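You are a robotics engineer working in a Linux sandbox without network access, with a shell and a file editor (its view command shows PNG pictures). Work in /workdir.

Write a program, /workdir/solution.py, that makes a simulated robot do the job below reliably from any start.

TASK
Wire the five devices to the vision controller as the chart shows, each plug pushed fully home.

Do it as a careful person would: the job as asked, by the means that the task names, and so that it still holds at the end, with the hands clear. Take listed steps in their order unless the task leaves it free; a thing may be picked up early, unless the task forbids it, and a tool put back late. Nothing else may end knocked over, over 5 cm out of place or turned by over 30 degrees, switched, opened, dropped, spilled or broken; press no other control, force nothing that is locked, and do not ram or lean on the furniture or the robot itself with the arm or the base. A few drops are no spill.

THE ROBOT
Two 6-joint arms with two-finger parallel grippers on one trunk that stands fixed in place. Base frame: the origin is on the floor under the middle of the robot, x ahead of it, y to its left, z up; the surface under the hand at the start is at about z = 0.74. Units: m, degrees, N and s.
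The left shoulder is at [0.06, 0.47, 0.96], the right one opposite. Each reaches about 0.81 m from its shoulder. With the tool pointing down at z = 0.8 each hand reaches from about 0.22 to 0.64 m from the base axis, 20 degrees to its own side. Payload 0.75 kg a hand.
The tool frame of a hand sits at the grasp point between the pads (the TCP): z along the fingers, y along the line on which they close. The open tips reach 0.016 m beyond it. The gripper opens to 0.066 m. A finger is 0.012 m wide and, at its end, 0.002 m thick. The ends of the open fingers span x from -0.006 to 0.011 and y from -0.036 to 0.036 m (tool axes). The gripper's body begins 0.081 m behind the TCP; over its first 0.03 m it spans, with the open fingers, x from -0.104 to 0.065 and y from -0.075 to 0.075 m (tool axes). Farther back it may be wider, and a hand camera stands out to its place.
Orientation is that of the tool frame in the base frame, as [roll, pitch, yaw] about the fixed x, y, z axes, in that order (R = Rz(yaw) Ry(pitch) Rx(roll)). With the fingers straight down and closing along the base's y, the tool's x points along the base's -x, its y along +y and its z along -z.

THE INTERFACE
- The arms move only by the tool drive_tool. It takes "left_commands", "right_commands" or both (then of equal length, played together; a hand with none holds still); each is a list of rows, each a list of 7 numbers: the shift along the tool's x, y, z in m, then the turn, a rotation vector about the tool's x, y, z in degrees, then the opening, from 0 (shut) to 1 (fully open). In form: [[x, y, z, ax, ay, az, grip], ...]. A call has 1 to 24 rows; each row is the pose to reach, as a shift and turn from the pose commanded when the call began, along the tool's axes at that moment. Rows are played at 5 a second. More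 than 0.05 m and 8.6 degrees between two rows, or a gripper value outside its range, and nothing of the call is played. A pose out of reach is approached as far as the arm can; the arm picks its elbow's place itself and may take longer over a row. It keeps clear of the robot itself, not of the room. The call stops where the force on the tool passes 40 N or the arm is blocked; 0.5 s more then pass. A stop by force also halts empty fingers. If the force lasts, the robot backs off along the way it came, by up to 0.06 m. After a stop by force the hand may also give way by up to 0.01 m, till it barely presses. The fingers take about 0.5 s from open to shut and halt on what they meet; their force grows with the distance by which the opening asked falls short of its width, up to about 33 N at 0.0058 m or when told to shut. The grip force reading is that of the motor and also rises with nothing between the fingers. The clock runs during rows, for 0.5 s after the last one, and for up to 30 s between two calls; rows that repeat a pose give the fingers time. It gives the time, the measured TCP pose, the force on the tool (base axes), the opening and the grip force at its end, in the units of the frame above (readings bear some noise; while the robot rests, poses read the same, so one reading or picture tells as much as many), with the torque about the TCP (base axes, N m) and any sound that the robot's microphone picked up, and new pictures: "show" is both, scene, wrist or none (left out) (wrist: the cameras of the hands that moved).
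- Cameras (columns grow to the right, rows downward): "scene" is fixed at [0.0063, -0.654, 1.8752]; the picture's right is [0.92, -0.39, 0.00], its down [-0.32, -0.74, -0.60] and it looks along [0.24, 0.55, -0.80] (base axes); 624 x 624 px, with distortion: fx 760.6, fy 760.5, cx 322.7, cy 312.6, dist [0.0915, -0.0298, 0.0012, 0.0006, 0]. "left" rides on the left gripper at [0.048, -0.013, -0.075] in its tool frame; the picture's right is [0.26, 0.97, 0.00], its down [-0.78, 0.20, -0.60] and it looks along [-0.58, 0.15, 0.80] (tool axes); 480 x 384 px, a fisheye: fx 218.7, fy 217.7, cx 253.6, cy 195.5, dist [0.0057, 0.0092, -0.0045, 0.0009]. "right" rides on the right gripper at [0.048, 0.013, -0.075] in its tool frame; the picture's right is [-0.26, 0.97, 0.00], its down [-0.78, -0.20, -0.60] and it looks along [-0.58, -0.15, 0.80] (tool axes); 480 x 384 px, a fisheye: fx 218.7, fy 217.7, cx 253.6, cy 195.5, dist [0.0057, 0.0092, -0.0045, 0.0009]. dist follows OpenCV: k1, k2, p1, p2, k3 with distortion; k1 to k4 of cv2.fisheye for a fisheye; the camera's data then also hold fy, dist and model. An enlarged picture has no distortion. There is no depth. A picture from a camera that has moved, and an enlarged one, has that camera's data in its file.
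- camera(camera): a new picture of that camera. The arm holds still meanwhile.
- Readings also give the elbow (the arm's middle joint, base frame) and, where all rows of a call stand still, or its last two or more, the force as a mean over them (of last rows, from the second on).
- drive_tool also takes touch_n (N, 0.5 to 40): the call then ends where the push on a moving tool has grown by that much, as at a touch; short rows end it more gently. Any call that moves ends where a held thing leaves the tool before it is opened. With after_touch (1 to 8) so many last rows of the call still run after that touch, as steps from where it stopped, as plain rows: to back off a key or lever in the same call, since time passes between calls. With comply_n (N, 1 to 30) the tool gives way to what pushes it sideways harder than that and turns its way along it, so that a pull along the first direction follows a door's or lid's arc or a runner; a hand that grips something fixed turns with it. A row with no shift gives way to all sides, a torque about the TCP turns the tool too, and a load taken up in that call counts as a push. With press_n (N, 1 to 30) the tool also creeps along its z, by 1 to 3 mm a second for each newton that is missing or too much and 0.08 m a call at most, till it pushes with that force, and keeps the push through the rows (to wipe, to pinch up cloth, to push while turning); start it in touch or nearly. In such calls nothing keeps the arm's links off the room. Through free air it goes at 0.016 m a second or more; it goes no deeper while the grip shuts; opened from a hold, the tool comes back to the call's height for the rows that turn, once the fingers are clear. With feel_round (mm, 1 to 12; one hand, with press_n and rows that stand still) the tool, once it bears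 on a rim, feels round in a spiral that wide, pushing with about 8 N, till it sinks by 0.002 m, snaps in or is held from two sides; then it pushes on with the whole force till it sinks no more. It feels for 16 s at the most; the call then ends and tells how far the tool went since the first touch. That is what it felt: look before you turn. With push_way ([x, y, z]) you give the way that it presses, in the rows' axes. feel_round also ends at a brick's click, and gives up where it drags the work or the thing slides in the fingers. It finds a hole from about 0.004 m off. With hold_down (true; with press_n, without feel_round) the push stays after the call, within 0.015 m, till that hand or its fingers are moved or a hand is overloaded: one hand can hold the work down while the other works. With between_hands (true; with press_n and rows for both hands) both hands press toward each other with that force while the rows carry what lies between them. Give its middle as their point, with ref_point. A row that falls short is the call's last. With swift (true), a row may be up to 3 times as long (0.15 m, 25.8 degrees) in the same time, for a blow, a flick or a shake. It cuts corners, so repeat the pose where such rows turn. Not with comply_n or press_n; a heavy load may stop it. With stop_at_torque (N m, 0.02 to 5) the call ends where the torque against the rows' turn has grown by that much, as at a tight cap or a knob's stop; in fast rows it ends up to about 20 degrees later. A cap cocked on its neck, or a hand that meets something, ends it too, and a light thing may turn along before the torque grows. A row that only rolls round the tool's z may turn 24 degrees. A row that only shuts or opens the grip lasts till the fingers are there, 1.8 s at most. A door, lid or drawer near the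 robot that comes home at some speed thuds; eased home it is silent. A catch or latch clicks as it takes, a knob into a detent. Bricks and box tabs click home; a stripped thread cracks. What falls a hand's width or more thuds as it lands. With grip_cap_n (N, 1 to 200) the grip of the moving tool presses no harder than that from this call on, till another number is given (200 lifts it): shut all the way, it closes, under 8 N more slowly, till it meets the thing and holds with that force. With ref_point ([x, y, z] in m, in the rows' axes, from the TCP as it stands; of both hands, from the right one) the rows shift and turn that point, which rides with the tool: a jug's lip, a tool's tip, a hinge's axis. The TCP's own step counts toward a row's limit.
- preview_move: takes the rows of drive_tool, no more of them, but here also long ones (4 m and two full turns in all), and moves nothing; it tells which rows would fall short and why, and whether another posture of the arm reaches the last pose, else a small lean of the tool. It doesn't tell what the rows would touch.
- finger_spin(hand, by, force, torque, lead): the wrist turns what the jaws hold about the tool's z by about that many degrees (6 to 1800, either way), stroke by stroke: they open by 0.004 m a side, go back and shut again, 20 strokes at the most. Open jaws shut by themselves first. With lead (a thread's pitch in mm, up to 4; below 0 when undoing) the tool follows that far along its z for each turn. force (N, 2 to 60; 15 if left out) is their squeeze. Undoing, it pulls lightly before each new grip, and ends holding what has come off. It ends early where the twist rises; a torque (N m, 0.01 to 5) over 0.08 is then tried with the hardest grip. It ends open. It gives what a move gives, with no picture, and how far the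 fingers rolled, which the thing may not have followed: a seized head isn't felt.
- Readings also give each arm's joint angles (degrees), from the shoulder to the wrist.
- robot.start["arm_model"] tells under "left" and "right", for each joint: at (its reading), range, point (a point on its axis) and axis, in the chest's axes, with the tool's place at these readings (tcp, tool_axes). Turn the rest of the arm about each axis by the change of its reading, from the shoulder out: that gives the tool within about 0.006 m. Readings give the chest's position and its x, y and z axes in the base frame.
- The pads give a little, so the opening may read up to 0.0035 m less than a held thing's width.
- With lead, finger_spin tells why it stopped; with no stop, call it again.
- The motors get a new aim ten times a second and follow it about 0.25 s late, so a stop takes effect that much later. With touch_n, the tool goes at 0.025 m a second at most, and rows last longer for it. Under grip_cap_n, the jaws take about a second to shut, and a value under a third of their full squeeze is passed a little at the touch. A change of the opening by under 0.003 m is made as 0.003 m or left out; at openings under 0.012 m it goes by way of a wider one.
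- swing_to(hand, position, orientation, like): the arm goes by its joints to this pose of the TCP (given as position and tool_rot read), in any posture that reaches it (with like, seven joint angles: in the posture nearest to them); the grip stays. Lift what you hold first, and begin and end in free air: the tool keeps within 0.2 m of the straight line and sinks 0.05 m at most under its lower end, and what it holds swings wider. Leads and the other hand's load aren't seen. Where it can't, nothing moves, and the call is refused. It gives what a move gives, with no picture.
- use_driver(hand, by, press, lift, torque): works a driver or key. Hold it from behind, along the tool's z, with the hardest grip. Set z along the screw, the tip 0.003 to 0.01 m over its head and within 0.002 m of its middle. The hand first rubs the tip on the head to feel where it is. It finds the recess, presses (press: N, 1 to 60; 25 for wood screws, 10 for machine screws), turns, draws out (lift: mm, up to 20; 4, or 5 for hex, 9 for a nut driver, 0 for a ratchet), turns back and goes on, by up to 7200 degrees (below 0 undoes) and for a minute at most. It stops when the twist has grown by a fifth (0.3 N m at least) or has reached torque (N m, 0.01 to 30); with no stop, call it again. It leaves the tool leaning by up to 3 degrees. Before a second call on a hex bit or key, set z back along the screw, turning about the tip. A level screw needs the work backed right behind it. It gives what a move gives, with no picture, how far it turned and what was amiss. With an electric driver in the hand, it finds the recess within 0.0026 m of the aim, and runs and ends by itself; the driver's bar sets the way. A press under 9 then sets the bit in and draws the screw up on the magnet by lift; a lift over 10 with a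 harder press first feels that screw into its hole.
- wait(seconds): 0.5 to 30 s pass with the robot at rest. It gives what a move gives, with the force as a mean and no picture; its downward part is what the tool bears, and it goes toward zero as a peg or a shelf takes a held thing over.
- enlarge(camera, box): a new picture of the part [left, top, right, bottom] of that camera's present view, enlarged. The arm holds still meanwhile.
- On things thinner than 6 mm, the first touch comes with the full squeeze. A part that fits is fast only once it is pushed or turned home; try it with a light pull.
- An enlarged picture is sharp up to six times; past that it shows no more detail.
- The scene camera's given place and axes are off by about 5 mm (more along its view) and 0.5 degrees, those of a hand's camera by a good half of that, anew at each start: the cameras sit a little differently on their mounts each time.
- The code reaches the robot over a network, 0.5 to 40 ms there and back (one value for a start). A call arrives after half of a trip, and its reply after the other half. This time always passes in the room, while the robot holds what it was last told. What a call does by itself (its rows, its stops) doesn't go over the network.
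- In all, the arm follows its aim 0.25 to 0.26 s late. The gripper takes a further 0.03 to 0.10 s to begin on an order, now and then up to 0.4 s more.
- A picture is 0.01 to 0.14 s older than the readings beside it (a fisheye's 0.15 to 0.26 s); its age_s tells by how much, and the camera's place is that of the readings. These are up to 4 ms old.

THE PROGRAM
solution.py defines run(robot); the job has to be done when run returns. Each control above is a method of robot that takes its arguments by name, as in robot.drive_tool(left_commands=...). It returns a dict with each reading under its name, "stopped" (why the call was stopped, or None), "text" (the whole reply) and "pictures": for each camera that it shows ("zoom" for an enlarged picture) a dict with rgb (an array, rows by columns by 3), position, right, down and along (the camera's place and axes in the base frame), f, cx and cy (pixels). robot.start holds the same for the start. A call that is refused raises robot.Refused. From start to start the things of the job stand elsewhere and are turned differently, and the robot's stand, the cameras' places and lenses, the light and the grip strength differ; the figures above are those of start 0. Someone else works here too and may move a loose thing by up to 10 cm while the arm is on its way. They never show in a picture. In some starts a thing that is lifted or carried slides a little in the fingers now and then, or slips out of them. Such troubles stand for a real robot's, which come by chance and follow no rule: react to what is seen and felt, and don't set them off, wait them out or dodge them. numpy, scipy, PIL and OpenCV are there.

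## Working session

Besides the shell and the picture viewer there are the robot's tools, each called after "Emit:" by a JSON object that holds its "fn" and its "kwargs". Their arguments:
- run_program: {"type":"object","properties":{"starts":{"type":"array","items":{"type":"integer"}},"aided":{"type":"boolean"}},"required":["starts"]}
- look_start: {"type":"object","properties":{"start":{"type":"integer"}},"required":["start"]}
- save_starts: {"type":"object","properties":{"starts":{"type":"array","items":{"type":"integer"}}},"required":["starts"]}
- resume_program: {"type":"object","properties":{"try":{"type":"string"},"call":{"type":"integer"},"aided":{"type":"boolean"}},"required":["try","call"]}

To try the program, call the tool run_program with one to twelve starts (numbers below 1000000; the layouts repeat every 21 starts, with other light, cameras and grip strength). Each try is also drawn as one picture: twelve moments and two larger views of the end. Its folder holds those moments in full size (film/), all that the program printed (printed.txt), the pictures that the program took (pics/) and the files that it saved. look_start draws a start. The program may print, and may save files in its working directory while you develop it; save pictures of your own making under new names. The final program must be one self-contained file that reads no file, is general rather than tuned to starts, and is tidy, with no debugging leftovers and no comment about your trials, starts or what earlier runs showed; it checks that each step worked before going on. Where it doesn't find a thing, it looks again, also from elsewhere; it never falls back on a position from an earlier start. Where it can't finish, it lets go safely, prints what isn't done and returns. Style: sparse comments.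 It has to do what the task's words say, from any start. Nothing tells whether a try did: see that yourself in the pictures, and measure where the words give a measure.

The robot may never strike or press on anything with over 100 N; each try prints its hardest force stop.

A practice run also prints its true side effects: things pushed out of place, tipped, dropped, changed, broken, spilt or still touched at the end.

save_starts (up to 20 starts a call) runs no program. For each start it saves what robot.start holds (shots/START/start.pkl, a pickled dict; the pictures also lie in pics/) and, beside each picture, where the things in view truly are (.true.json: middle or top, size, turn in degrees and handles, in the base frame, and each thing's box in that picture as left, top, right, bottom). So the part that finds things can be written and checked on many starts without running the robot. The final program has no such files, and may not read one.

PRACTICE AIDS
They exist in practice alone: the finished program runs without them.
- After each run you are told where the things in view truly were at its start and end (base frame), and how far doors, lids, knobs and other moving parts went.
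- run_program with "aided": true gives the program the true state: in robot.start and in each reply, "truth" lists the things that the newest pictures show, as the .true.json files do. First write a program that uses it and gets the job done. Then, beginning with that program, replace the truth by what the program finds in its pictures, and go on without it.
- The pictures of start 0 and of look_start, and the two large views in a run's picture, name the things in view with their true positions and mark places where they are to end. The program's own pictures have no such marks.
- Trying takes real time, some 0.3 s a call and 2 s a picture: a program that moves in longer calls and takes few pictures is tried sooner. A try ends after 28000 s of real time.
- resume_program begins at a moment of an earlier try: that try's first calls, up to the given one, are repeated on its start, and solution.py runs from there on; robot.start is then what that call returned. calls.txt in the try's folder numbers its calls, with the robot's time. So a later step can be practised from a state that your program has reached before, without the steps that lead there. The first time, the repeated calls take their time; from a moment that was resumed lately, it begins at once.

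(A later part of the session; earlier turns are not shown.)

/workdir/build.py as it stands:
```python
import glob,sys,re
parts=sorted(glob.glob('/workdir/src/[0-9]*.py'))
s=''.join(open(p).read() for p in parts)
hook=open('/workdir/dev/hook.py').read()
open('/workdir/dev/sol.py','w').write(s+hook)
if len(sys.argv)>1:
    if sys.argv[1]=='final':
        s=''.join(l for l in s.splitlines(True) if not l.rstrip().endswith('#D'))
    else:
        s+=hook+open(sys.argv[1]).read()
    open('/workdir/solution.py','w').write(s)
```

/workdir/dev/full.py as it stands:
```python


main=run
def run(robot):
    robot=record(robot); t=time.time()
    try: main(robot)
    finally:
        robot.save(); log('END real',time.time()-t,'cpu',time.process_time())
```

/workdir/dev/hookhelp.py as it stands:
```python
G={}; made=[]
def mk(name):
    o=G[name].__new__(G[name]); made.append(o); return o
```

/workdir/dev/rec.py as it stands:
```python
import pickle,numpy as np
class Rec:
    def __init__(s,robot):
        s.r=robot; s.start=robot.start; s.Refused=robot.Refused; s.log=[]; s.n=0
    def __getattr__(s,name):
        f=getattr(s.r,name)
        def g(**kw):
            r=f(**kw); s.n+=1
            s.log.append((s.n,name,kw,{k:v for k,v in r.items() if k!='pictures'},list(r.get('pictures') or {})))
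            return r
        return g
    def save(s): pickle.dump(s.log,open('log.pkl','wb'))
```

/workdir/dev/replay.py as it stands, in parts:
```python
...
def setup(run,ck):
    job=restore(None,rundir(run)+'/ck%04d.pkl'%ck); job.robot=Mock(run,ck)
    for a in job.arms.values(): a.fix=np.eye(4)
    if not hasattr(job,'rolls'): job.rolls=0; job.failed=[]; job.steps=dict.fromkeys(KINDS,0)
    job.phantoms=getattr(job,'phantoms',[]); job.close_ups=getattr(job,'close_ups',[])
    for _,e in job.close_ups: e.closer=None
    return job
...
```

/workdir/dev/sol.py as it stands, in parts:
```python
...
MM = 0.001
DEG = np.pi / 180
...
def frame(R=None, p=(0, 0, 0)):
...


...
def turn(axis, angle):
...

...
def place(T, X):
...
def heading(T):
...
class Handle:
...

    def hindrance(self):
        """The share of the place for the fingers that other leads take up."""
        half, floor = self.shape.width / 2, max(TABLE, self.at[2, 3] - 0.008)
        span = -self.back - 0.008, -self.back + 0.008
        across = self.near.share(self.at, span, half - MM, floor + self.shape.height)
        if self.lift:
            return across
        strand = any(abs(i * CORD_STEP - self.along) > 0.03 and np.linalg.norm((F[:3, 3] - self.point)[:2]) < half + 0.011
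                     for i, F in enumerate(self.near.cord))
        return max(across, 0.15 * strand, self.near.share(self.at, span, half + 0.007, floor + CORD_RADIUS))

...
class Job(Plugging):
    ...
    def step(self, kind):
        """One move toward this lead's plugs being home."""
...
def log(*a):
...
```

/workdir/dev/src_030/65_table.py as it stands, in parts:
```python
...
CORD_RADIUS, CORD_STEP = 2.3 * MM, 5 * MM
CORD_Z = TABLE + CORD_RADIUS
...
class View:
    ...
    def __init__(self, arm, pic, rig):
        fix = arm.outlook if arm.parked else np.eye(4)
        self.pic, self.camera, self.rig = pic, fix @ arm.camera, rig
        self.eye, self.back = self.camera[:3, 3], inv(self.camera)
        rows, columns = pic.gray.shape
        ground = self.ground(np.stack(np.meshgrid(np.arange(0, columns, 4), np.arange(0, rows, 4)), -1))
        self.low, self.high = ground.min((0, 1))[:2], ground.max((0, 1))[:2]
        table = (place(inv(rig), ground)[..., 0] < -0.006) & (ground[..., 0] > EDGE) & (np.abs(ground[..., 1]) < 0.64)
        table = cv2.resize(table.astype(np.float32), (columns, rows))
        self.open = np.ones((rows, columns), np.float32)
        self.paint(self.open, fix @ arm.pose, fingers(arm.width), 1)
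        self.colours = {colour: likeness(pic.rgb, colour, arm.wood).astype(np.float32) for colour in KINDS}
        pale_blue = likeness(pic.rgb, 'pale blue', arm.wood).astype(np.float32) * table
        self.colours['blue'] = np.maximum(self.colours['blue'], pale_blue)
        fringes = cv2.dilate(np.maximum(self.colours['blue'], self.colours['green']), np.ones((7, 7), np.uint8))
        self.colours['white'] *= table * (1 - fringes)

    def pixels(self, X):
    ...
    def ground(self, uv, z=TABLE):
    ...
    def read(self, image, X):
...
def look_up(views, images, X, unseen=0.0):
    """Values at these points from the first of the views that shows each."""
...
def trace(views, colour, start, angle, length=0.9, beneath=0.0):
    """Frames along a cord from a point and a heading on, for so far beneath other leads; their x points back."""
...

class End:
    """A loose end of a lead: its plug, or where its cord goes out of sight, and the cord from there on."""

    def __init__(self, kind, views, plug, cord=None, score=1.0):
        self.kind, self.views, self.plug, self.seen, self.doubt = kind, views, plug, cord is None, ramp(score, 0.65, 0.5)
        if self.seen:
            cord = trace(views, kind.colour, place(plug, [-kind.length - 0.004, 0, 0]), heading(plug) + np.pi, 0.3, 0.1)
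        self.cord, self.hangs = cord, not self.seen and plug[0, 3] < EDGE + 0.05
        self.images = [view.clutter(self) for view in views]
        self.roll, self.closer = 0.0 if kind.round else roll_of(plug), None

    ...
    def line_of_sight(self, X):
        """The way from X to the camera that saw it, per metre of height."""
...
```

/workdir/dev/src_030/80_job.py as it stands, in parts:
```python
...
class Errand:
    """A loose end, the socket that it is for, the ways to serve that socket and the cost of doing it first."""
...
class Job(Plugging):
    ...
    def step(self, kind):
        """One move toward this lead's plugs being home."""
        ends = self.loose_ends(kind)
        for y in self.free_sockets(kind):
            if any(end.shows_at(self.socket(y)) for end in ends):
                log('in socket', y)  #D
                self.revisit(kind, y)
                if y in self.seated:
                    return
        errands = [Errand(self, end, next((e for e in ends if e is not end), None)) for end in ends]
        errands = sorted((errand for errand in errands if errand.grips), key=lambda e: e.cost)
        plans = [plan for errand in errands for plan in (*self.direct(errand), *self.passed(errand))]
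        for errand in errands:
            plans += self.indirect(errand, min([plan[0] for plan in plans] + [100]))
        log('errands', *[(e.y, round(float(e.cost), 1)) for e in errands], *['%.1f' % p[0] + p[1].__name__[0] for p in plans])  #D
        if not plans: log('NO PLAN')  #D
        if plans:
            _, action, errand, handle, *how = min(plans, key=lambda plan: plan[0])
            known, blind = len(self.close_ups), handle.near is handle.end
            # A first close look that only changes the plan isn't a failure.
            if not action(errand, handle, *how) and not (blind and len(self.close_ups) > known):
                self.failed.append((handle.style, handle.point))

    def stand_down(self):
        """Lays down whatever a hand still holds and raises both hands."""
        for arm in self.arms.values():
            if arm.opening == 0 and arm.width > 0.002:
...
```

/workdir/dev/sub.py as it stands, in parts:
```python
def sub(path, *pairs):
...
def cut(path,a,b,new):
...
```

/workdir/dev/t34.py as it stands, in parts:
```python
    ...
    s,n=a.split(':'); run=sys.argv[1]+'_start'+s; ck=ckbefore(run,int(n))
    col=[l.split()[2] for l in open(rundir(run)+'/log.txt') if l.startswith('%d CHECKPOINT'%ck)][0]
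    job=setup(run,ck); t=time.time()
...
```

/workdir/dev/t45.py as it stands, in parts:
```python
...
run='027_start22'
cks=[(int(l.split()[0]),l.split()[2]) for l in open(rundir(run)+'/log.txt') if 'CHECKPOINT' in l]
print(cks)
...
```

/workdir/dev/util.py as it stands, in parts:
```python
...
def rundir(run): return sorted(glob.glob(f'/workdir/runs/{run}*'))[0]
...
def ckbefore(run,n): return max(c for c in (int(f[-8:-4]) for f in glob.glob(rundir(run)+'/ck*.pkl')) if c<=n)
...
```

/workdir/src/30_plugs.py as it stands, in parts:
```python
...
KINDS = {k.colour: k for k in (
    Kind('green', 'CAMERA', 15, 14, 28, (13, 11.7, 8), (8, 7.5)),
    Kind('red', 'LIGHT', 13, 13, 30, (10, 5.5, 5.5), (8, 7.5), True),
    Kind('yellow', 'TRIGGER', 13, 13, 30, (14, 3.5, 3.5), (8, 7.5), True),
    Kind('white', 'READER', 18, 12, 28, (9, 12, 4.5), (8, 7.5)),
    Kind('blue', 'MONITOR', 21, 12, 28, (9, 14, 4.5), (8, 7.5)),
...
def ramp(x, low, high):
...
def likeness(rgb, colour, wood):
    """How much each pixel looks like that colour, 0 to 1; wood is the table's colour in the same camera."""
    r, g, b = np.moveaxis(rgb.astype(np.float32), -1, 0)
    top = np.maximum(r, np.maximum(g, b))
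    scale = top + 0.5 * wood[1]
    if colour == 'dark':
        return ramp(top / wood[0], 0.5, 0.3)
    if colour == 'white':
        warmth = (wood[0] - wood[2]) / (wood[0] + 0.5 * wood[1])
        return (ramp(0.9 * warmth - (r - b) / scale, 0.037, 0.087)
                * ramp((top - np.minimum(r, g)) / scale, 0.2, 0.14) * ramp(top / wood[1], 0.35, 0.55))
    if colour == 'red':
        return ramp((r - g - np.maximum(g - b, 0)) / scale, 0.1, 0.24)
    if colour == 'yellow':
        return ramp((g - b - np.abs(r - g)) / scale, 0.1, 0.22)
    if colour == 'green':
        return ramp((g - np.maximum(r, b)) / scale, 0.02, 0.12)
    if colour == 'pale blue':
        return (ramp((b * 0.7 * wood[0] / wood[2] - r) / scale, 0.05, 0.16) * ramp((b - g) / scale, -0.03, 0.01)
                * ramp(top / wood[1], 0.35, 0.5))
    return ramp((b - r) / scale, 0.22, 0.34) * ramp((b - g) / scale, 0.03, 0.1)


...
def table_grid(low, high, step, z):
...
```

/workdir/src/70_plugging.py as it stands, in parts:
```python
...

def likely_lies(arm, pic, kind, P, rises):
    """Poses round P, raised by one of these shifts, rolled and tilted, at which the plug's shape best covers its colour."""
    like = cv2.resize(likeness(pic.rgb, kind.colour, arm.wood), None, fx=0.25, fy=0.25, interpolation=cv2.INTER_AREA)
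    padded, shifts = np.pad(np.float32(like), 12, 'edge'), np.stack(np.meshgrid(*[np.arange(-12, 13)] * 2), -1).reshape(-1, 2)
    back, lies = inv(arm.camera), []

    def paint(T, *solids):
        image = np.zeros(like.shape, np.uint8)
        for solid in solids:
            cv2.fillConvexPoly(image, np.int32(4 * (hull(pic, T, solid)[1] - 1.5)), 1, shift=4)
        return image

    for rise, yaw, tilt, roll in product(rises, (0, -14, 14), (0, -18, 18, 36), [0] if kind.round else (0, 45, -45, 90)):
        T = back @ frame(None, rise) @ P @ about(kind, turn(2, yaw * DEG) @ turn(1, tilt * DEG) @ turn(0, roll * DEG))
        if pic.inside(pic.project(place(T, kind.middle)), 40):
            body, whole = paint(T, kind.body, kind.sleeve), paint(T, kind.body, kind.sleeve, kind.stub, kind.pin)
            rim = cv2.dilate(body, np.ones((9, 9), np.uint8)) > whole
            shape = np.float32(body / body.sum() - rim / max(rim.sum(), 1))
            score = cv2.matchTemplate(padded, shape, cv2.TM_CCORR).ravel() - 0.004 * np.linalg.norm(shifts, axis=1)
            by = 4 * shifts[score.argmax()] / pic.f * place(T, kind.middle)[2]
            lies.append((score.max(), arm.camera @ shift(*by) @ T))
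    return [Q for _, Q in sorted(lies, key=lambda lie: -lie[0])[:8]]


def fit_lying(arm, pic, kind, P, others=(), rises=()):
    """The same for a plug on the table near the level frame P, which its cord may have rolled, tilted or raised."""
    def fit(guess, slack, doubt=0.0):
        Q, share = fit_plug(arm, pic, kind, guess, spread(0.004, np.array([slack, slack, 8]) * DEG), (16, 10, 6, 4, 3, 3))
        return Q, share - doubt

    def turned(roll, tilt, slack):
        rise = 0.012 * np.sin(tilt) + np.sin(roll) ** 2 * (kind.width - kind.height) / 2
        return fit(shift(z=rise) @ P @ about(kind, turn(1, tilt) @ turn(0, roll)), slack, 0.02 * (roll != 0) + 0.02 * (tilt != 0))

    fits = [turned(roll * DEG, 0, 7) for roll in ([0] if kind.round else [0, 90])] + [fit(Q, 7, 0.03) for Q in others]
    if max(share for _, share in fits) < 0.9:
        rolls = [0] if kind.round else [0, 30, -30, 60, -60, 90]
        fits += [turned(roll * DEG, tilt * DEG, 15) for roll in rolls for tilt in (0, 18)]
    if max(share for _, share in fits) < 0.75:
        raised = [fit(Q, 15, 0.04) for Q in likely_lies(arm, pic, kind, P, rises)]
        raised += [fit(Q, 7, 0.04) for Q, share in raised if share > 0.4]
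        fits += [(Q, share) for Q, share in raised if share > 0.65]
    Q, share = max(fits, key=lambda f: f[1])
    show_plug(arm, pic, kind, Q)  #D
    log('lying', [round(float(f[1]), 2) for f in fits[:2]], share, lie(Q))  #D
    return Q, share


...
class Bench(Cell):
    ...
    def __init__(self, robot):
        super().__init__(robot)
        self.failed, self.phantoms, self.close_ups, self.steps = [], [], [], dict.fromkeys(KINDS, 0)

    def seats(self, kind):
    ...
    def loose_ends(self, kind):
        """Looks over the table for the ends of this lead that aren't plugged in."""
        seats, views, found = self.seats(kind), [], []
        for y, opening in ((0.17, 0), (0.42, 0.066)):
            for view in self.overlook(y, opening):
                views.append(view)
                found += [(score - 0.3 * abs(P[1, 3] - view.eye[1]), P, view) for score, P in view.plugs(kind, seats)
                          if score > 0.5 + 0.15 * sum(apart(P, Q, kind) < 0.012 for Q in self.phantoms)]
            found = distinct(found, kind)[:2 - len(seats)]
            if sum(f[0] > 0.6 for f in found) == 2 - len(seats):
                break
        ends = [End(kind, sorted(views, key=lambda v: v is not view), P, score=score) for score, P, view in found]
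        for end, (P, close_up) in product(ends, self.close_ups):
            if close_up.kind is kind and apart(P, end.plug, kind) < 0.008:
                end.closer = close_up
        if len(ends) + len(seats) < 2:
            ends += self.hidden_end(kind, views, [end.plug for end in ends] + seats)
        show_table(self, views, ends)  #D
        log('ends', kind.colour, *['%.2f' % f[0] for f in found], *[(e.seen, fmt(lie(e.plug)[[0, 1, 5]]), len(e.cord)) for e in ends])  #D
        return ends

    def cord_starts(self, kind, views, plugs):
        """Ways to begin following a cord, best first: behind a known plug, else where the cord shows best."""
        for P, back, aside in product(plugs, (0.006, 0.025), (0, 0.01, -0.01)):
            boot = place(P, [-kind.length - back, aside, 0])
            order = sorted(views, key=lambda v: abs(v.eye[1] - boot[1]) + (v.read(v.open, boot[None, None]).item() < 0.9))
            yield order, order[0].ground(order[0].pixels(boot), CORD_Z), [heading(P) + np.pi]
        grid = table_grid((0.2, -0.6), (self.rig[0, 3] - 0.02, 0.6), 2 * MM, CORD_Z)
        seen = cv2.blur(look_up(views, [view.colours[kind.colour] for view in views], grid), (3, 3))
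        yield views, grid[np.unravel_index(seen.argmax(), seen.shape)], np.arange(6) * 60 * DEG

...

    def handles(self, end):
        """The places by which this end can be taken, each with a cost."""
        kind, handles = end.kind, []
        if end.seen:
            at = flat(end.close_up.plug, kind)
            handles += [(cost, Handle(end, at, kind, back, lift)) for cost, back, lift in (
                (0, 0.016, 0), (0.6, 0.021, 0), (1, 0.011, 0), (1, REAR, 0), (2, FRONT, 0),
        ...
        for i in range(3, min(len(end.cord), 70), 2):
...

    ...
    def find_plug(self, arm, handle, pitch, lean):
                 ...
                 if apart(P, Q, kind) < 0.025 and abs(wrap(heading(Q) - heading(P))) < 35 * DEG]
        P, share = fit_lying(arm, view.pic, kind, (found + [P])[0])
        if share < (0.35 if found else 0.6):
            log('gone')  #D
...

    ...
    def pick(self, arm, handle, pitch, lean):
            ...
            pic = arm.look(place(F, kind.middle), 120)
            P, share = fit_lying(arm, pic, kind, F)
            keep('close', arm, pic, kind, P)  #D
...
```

View /workdir/view/a.png

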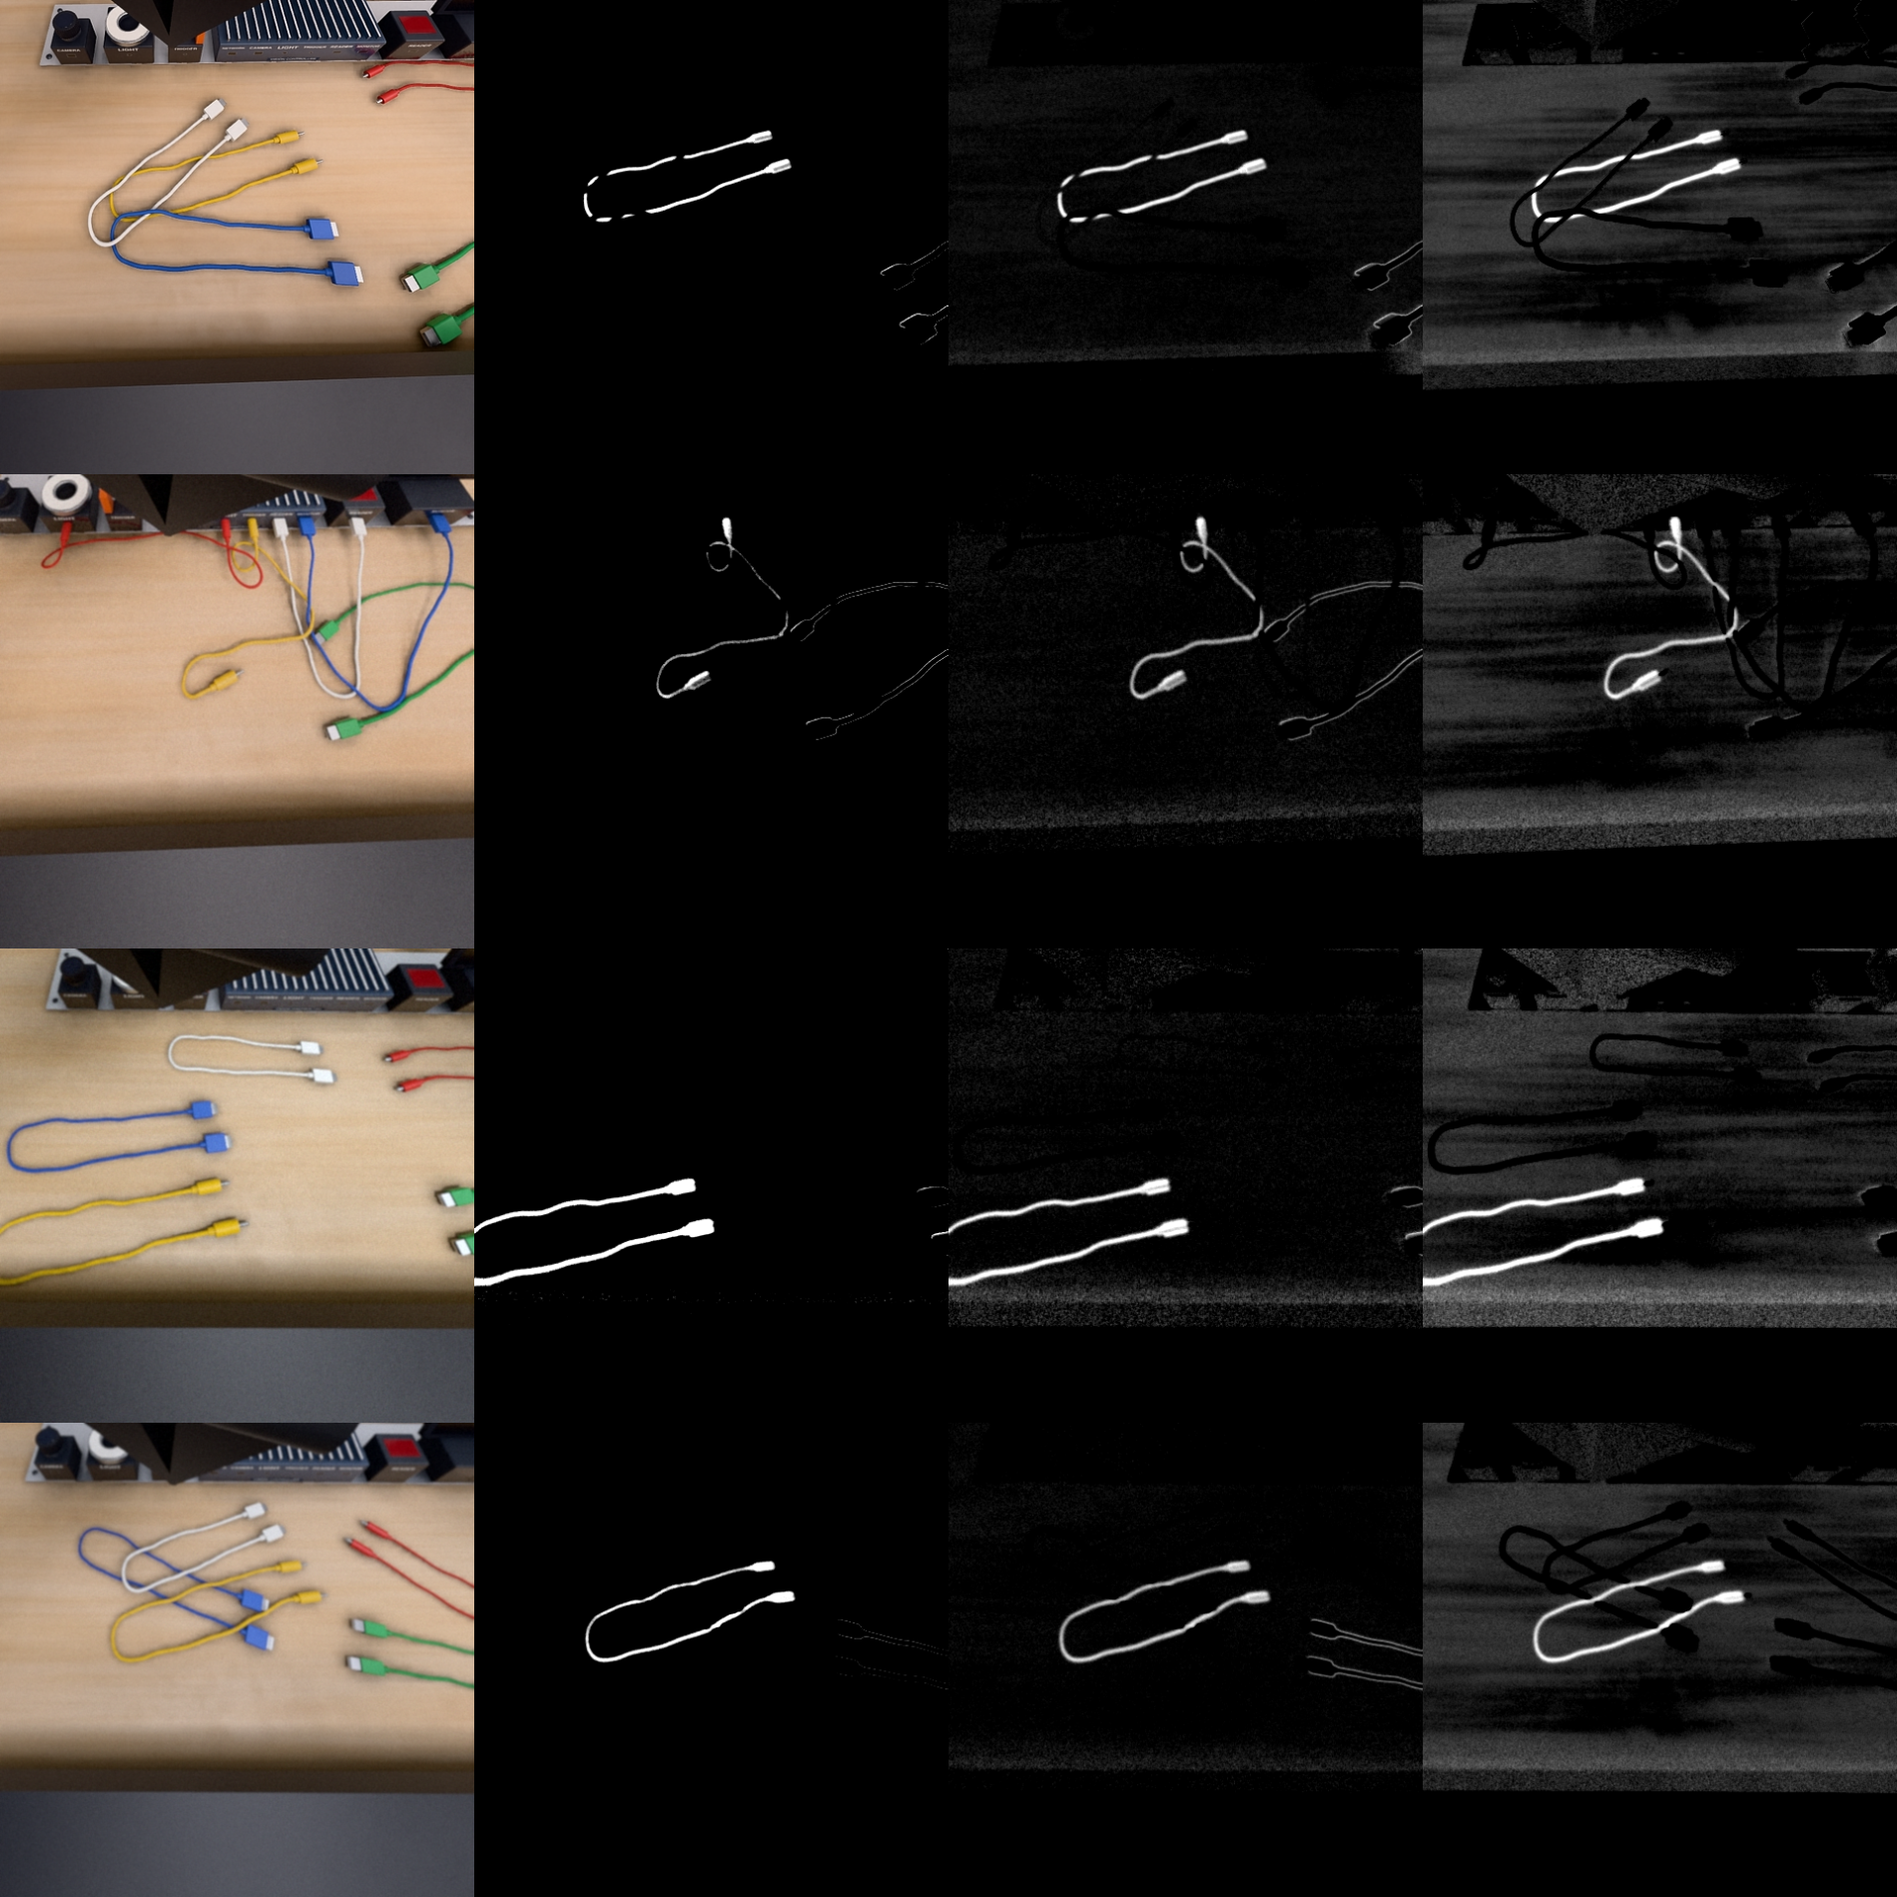

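```bash
cd /workdir/dev; cat > e.py <<'E'
from sub import *
sub('src/30_plugs.py',('''    if colour == 'yellow':
        return ramp((g - b - np.abs(r - g)) / scale, 0.1, 0.22)
''','''    if colour in ('yellow', 'pale yellow'):
        yellowness = (g - b - np.abs(r - g)) / scale - (2 * wood[1] - wood[0] - wood[2]) / (wood[0] + 0.5 * wood[1])
        return ramp(yellowness, 0.09, 0.21) if colour == 'yellow' else ramp(yellowness, 0.07, 0.16)
'''))
sub('src/65_table.py',('''        self.colours = {colour: likeness(pic.rgb, colour, arm.wood).astype(np.float32) for colour in KINDS}
        pale_blue = likeness(pic.rgb, 'pale blue', arm.wood).astype(np.float32) * table
        self.colours['blue'] = np.maximum(self.colours['blue'], pale_blue)
        fringes = cv2.dilate(np.maximum(self.colours['blue'], self.colours['green']), np.ones((7, 7), np.uint8))
        self.colours['white'] *= table * (1 - fringes)
''','''        like = {colour: np.float32(likeness(pic.rgb, colour, arm.wood)) for colour in (*KINDS, 'pale blue', 'pale yellow')}
        like['blue'] = np.maximum(like['blue'], like.pop('pale blue') * table)
        # Blurred into the wood, the rim of a green lead looks yellow or white, that of a blue one white.
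        off_green, off_blue = (1 - cv2.dilate(like[colour], np.ones((7, 7), np.uint8)) for colour in ('green', 'blue'))
        like['yellow'] = np.maximum(like['yellow'], like.pop('pale yellow') * table * off_green)
        like['white'] *= table * np.minimum(off_green, off_blue)
        self.colours = like
'''))
sub('src/70_plugging.py',
('''def likely_lies(arm, pic, kind, P, rises):
    """Poses round P, raised by one of these shifts, rolled and tilted, at which the plug's shape best covers its colour."""''',
'''def likely_lies(arm, pic, kind, frames):
    """Poses round these level frames, rolled and tilted, at which the plug's shape best covers its colour."""'''),
('for rise, yaw, tilt, roll in product(rises,','for P, yaw, tilt, roll in product(frames,'),
('T = back @ frame(None, rise) @ P @ about','T = back @ P @ about'),
('''def fit_lying(arm, pic, kind, P, others=(), rises=()):
    """The same for a plug on the table near the level frame P, which its cord may have rolled, tilted or raised."""''',
'''def fit_lying(arm, pic, kind, P, known, frames):
    """The pose and share of a plug near the level frame P or a known pose; cords may have raised it to one of the frames."""'''),
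('for Q in others]','for Q in known]'),
('likely_lies(arm, pic, kind, P, rises)]','likely_lies(arm, pic, kind, frames)]'),
('''        P, share = fit_lying(arm, view.pic, kind, (found + [P])[0])
''','''        ray = handle.end.line_of_sight(handle.point)
        raised = [frame(None, z * MM * ray) @ P for z in (1, 7, 14, 22, 31)]
        known = [handle.end.closer.plug] if handle.end.closer else []
        P, share = fit_lying(arm, view.pic, kind, (found + [P])[0], known, raised)
'''),
('P, share = fit_lying(arm, pic, kind, F)','P, share = fit_lying(arm, pic, kind, F, [seen.end.plug], [F])'),
)
cut('src/70_plugging.py','    def cord_starts(','    def handles(','''    def strands(self, kind, views, plugs):
        """Stretches of this lead's cord, each from where it goes out of sight, and the views that show it.

        First come those that leave a known plug, then all others, both ways round."""
        for P, back, aside in product(plugs, (0.006, 0.025), (0, 0.01, -0.01)):
            boot = place(P, [-kind.length - back, aside, 0])
            order = sorted(views, key=lambda v: abs(v.eye[1] - boot[1]) + (v.read(v.open, boot[None, None]).item() < 0.9))
            start = order[0].ground(order[0].pixels(boot), CORD_Z)
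            yield backward(trace(order, kind.colour, start, heading(P) + np.pi, kind.reach, 0.05)), order
        grid = table_grid((0.18, -0.6), (self.rig[0, 3] - 0.02, 0.6), 2 * MM, CORD_Z)
        seen = cv2.blur(look_up(views, [view.colours[kind.colour] for view in views], grid), (3, 3))
        for _ in range(4):
            start = grid.reshape(-1, 3)[seen.argmax()]
            order = sorted(views, key=lambda v: abs(v.eye[1] - start[1]))
            cord = max((trace(order, kind.colour, start, a, kind.reach, 0.05) for a in np.arange(6) * 60 * DEG), key=len)
            if cord:
                cord = backward(trace(order, kind.colour, start, heading(cord[0]), kind.reach, 0.05)) + cord
            for X in [start] + [F[:3, 3] for F in cord]:
                seen[np.linalg.norm(grid - X, axis=-1) < 0.012] = 0
            yield from ((cord, order), (backward(cord), order))

    def hidden_end(self, kind, views, plugs):
        """A place where the cord goes out of sight; another one each time that nothing could be done."""
        found = []
        for cord, order in self.strands(kind, views, plugs):
            taken = [F[:3, 3] for F in plugs + [other[0] for other, _ in found]]
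            if len(cord) > 12 and all(np.linalg.norm((cord[0][:3, 3] - X)[:2]) > 0.05 for X in taken):
                found.append((cord, order))
        if not found:
            return []
        cord, order = found[self.stalls[kind.colour] % len(found)]
        return [End(kind, order, cord[0], cord)]

''')
sub('src/70_plugging.py',('''        self.failed, self.phantoms, self.close_ups, self.steps = [], [], [], dict.fromkeys(KINDS, 0)
''','''        self.failed, self.phantoms, self.close_ups = [], [], []
        self.steps, self.stalls = dict.fromkeys(KINDS, 0), dict.fromkeys(KINDS, 0)
'''))
sub('src/65_table.py',('''class End:
''','''def backward(cord):
    return [F @ turn(2, np.pi) for F in cord[::-1]]


class End:
'''))
E
python3 e.py; grep -n "tether\|short =" ../src/70_plugging.py
```

```text
437:        short = not end.seen or handle.along > 0 and any(np.linalg.norm(end.cord[-1][:3, 3] - S) < 0.09 for S in seats)
438:        tether = (len(end.cord) * CORD_STEP - 0.02 if short else kind.reach - 0.06) - handle.along
448:            if all(np.linalg.norm(F[:3, 3] - S) < tether for S in seats):
```

```bash
cd /workdir/dev; cat > e.py <<'E'
from sub import *
cut('src/70_plugging.py','    def hidden_end(','    def handles(','''    def hidden_ends(self, kind, views, plugs):
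        """The places where the cord goes out of sight, the likeliest first."""
        ends, known = [], [(P, 0.025) for P in plugs] + [(S, 0.05) for S in self.seats(kind)]
        for cord, order in self.strands(kind, views, plugs + self.seats(kind)):
            if len(cord) > 12 and all(np.linalg.norm((cord[0] - P)[:2, 3]) > gap for P, gap in known):
                ends.append(End(kind, order, cord[0], cord, doubt=len(ends)))
                known.append((cord[0], 0.05))
            if len(ends) == 4:
                break
        return ends

''')
sub('src/70_plugging.py',('''        self.failed, self.phantoms, self.close_ups = [], [], []
        self.steps, self.stalls = dict.fromkeys(KINDS, 0), dict.fromkeys(KINDS, 0)
''','''        self.failed, self.phantoms, self.close_ups, self.steps = [], [], [], dict.fromkeys(KINDS, 0)
'''),
("P, score=score) for score, P, view in found]","P, doubt=ramp(score, 0.65, 0.5)) for score, P, view in found]"),
("ends += self.hidden_end(kind, views, [end.plug for end in ends] + seats)","ends += self.hidden_ends(kind, views, [end.plug for end in ends])"),
('''        tether = (len(end.cord) * CORD_STEP - 0.02 if short else kind.reach - 0.06) - handle.along
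''','''        traced = len(end.cord) * CORD_STEP + sum(np.linalg.norm(F[:3, 3] - S) for F in end.cord[-1:] for S in seats)
        tether = min(traced if short else np.inf, kind.reach) - 0.06 - handle.along
'''))
sub('src/65_table.py',('''cord=None, score=1.0):
        self.kind, self.views, self.plug, self.seen, self.doubt = kind, views, plug, cord is None, ramp(score, 0.65, 0.5)''',
'''cord=None, doubt=0.0):
        self.kind, self.views, self.plug, self.seen, self.doubt = kind, views, plug, cord is None, doubt'''))
sub('src/80_job.py',('''Errand(self, end, next((e for e in ends if e is not end), None)) for end in ends]''',
'''Errand(self, end, next((e for e in ends if e is not end and (e.seen or end.seen)), None)) for end in ends]'''),
('''        if not plans: log('NO PLAN')  #D
        if plans:
            _, action, errand, handle, *how = min(plans, key=lambda plan: plan[0])
            known, blind = len(self.close_ups), handle.near is handle.end
            # A first close look that only changes the plan isn't a failure.
            if not action(errand, handle, *how) and not (blind and len(self.close_ups) > known):
                self.failed.append((handle.style, handle.point))
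''','''        if not plans:
            log('NO PLAN')  #D
            self.phantoms, self.close_ups = [], []
            self.steps[kind.colour] += 2
            return
        _, action, errand, handle, *how = min(plans, key=lambda plan: plan[0])
        known, blind = len(self.close_ups), handle.near is handle.end
        # A first close look that only changes the plan isn't a failure.
        if not action(errand, handle, *how) and not (blind and len(self.close_ups) > known):
            self.failed.append((handle.style, handle.point))
'''))
E
python3 e.py; cd ..; python3 build.py; cd dev; sed -i "s/for _,e in job.close_ups: e.closer=None/for _,e in job.close_ups: e.closer=None; e.doubt=0/" replay.py; (python3 t22.py 030 27:471 27:509 27:605 23:366 23:382 23:394 59:976 > /tmp/o0 2>&1 &  python3 t22.py 030 59:1074 59:1563 59:1623 59:1379 59:1326 > /tmp/o1 2>&1; python3 t22.py 027 38:751 38:795 >> /tmp/o1 2>&1; wait); cat /tmp/o0 /tmp/o1 | cut -c1-330
```

```text
27:471 4s errands (-0.195, 0.0) (-0.195, 5.0) (-0.195, 10) 13r 13r || MOVE white right -0.195 [474 -198 -36] tow 0.045 [10 0.0] to [285 15 -46]
27:509 4s errands (-0.195, 0.0) (-0.195, 5.0) (-0.195, 10) 13r 13r || MOVE white right -0.195 [474 -198 -37] tow 0.045 [10 0.0] to [285 15 -46]
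27:605 1s errands (-0.11, 0.0) 4.7p 2.2p 2.3p || PLUG blue right -0.11 [407 -38 -10] (0.016, 0) [30 0.0 -0.0 0.0]
23:366 1s errands (0.188, 0.0) 1.5p 2.1p 6.1p 9.2p || PLUG yellow left 0.188 [306 136 -70] (0.016, 0) [35 0.0 0.0 0.0]
23:382 1s errands (0.188, 0.0) 1.5p 2.1p 6.1p 9.3p || PLUG yellow left 0.188 [306 135 -70] (0.016, 0) [35 0.0 0.0 0.0]
23:394 1s errands (0.188, 0.0) 1.5p 2.1p 6.1p 9.2p || PLUG yellow left 0.188 [306 135 -70] (0.016, 0) [35 0.0 0.0 0.0]
59:976 3s errands (-0.022, 0.0) 11p 6.5r || MOVE yellow left -0.022 [460 201 -120] (0.016, 0) [0.0 20] to [300 -75 -76]
59:1074 5s errands (0.375, 5.0) (0.066, 11) 14r || MOVE green right 0.375 [235 -74 120] (0.016, 0.004) [20 0.0] to [300 75 76]
59:1563 3s errands (-0.022, 0.0) 12p
59:1623 3s errands (-0.022, 0.0) 12p
59:1379 2s errands (-0.022, 0.0) 8.8p 7.7r 5.2r || MOVE yellow right -0.022 [382 -151 -90] (0.011, 0) [20 0.0] to [405 -180 -83]
59:1326 2s errands (-0.022, 0.0) 8.8p 7.6r 5.2r || MOVE yellow right -0.022 [381 -150 -90] (0.011, 0) [20 0.0] to [405 -180 -82]
38:751 4s errands (-0.066, 0.0) (-0.066, 5.0) (-0.066, 10) 10r || MOVE white right -0.066 [425 -65 108] tow 0.015 [10 0.0] to [420 -270 89]
38:795 4s errands (-0.066, 0.0) (-0.066, 5.0) 10r || MOVE white right -0.066 [426 -64 107] tow 0.015 [10 0.0] to [420 -270 89]
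```

```bash
cd /workdir/dev; cat t45.py; cat > t69.py <<'E'
from replay import *
import sol
for a in sys.argv[1:]:
    r,s,n=a.split(':'); run=r+'_start'+s; ck=ckbefore(run,int(n))
    col=[l.split()[2] for l in open(rundir(run)+'/log.txt') if l.startswith('%d CHECKPOINT'%ck)][0]
    job=setup(run,ck); L=[]; sol.log=lambda *a:L.append(' '.join(map(fmt,a)))
    try: job.step(KINDS[col])
    except Exception as e: L.append('EXC '+repr(e))
    print(a,' || '.join(l[:70] for l in L if l.split()[0] not in('option','hindrance'))[:900])
E
python3 t69.py 030:33:412 030:35:127 030:27:356 030:59:1326
```

```text
from replay import *
import sol,traceback
from sol import *
run='027_start22'
cks=[(int(l.split()[0]),l.split()[2]) for l in open(rundir(run)+'/log.txt') if 'CHECKPOINT' in l]
print(cks)
for ck,col in cks[:3]:
    job=setup(run,ck); L=[]; sol.log=lambda *a:L.append(' '.join(map(fmt,a))[:110])
    try: job.step(KINDS[col])
    except Exception: traceback.print_exc()
    print(ck,len(L),[l.split()[0] for l in L])
job=setup(run,cks[-2][0]); L=[]
try:
    job.seated={y:k for y,k in list(job.seated.items())[:2]}
    print(job.check_all(0.001))
except Exception: traceback.print_exc()
print('\n'.join(L))
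030:33:412 ends yellow 0.89 (True, '[441.5 -146.7 -60.0]', 60) || errands (-0.022, 0.0) 6.2p || PLUG yellow right -0.022 [441.5 -146.7 -60.0] (0.016, 0.004) [30.0 0.0 || lying [0.0, 0.0] 0.898 [436.7 -152.3 763.7 -0.4 -0.1 -58.8] || lying [0.0, -0.03] 0 [436.7 -152.3 763.7 0.0 0.0 -58.8] || gone
030:35:127 ends white 0.86 (True, '[417.6 -370.2 -100.0]', 45) || errands (-0.066, 0.0) 0.1p 0.7p 4.6p || PLUG white right -0.066 [417.6 -370.2 -100.0] (0.016, 0) [30.0 0.0 -0. || lying [0.8, 0.53] 0.804 [415.5 -371.6 745.6 2.1 3.5 -95.2] || lying [0.0, -0.02] 0 [415.5 -371.7 746.5 0.0 0.0 -95.2] || gone
030:27:356 HEARD pop || ends yellow 0.90 0.87 (True, '[205.4 97.6 -100.0]', 60) (True, '[248.4 || errands (-0.022, 0.1) (0.188, 0.8) 18.7p 2.0p 2.6p 6.5p 12.4p || PLUG yellow left 0.188 [248.4 104.6 -100.0] (0.016, 0) [25.0 -10.0 0.0 || lying [1.0] 0.995 [250.5 102.7 744.1 -0.2 0.0 -97.2] || lying [0.98, 0.95] 0.975 [249.1 103.1 743.6 -1.1 -0.2 -97.2] || down [-0.7 0.9 0.0] [2.9 -0.3 7.0] || grip 11.7 || inhand 0 || face 4 [0.9 0.0 0.7] || held 0.985 [0.2 -0.1 0.1 -0.0 -0.3 -0.6] || near [-15.3 1.2 0.6 0.3 0.3 -0.1] F [-4.2 4.4 1.7] w 11.7 || face 4 [0.2 -0.5 0.3] || held 0.985 [-0.2 -0.0 0.1 0.0 0.0 -0.0] || at [-5.9 -1.1 -0.5 0.1 -0.1 -0.3] F [-5.5 3.8 1.5] w 11.7 || face 4 [0.5 -0.6 0.6] || held 0.99 [-0.3 -0.1 0.1 0.0 0.3 0.0] || at [-3.0 0.1 -0.0 -0.0 -0.0 0.2] F [-4.3 3.8 0.8] w 11.7 || touch [1.0 0.2 0.4 -0.2 -0.2 0.1] F [-4.8 4.7 0.6] w 11.7 || touch [3.9 -0.2 0.7 -0.0 -0.0 -0.1] F [-7.4 3.
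030:59:1326 ends yellow 0.86 (True, '[381.0 -150.4 -90.0]', 60) || errands (-0.022, 0.0) 8.8p 7.6r 5.2r || MOVE yellow right -0.022 [381.0 -150.4 -90.0] (0.011, 0) [20.0 0.0] to || lying [0.21, 0.24] 0.925 [376.3 -155.1 770.4 -2.3 -19.7 -94.1] || lying [0.0, -0.03] 0 [376.3 -155.9 765.3 0.0 -0.0 -94.1] || gone
```

```bash
cd /workdir; python3 build.py dev/full.py; rm -rf dev/src_031; cp -r src dev/src_031; rm -f dev/looks.pkl /tmp/ims*.pkl; df -h /workdir | tail -1; du -sh runs; pgrep -af mem.log | head -2
```

```text
/dev/vda        252G   11G   71G  13% /
8.6G	runs
```

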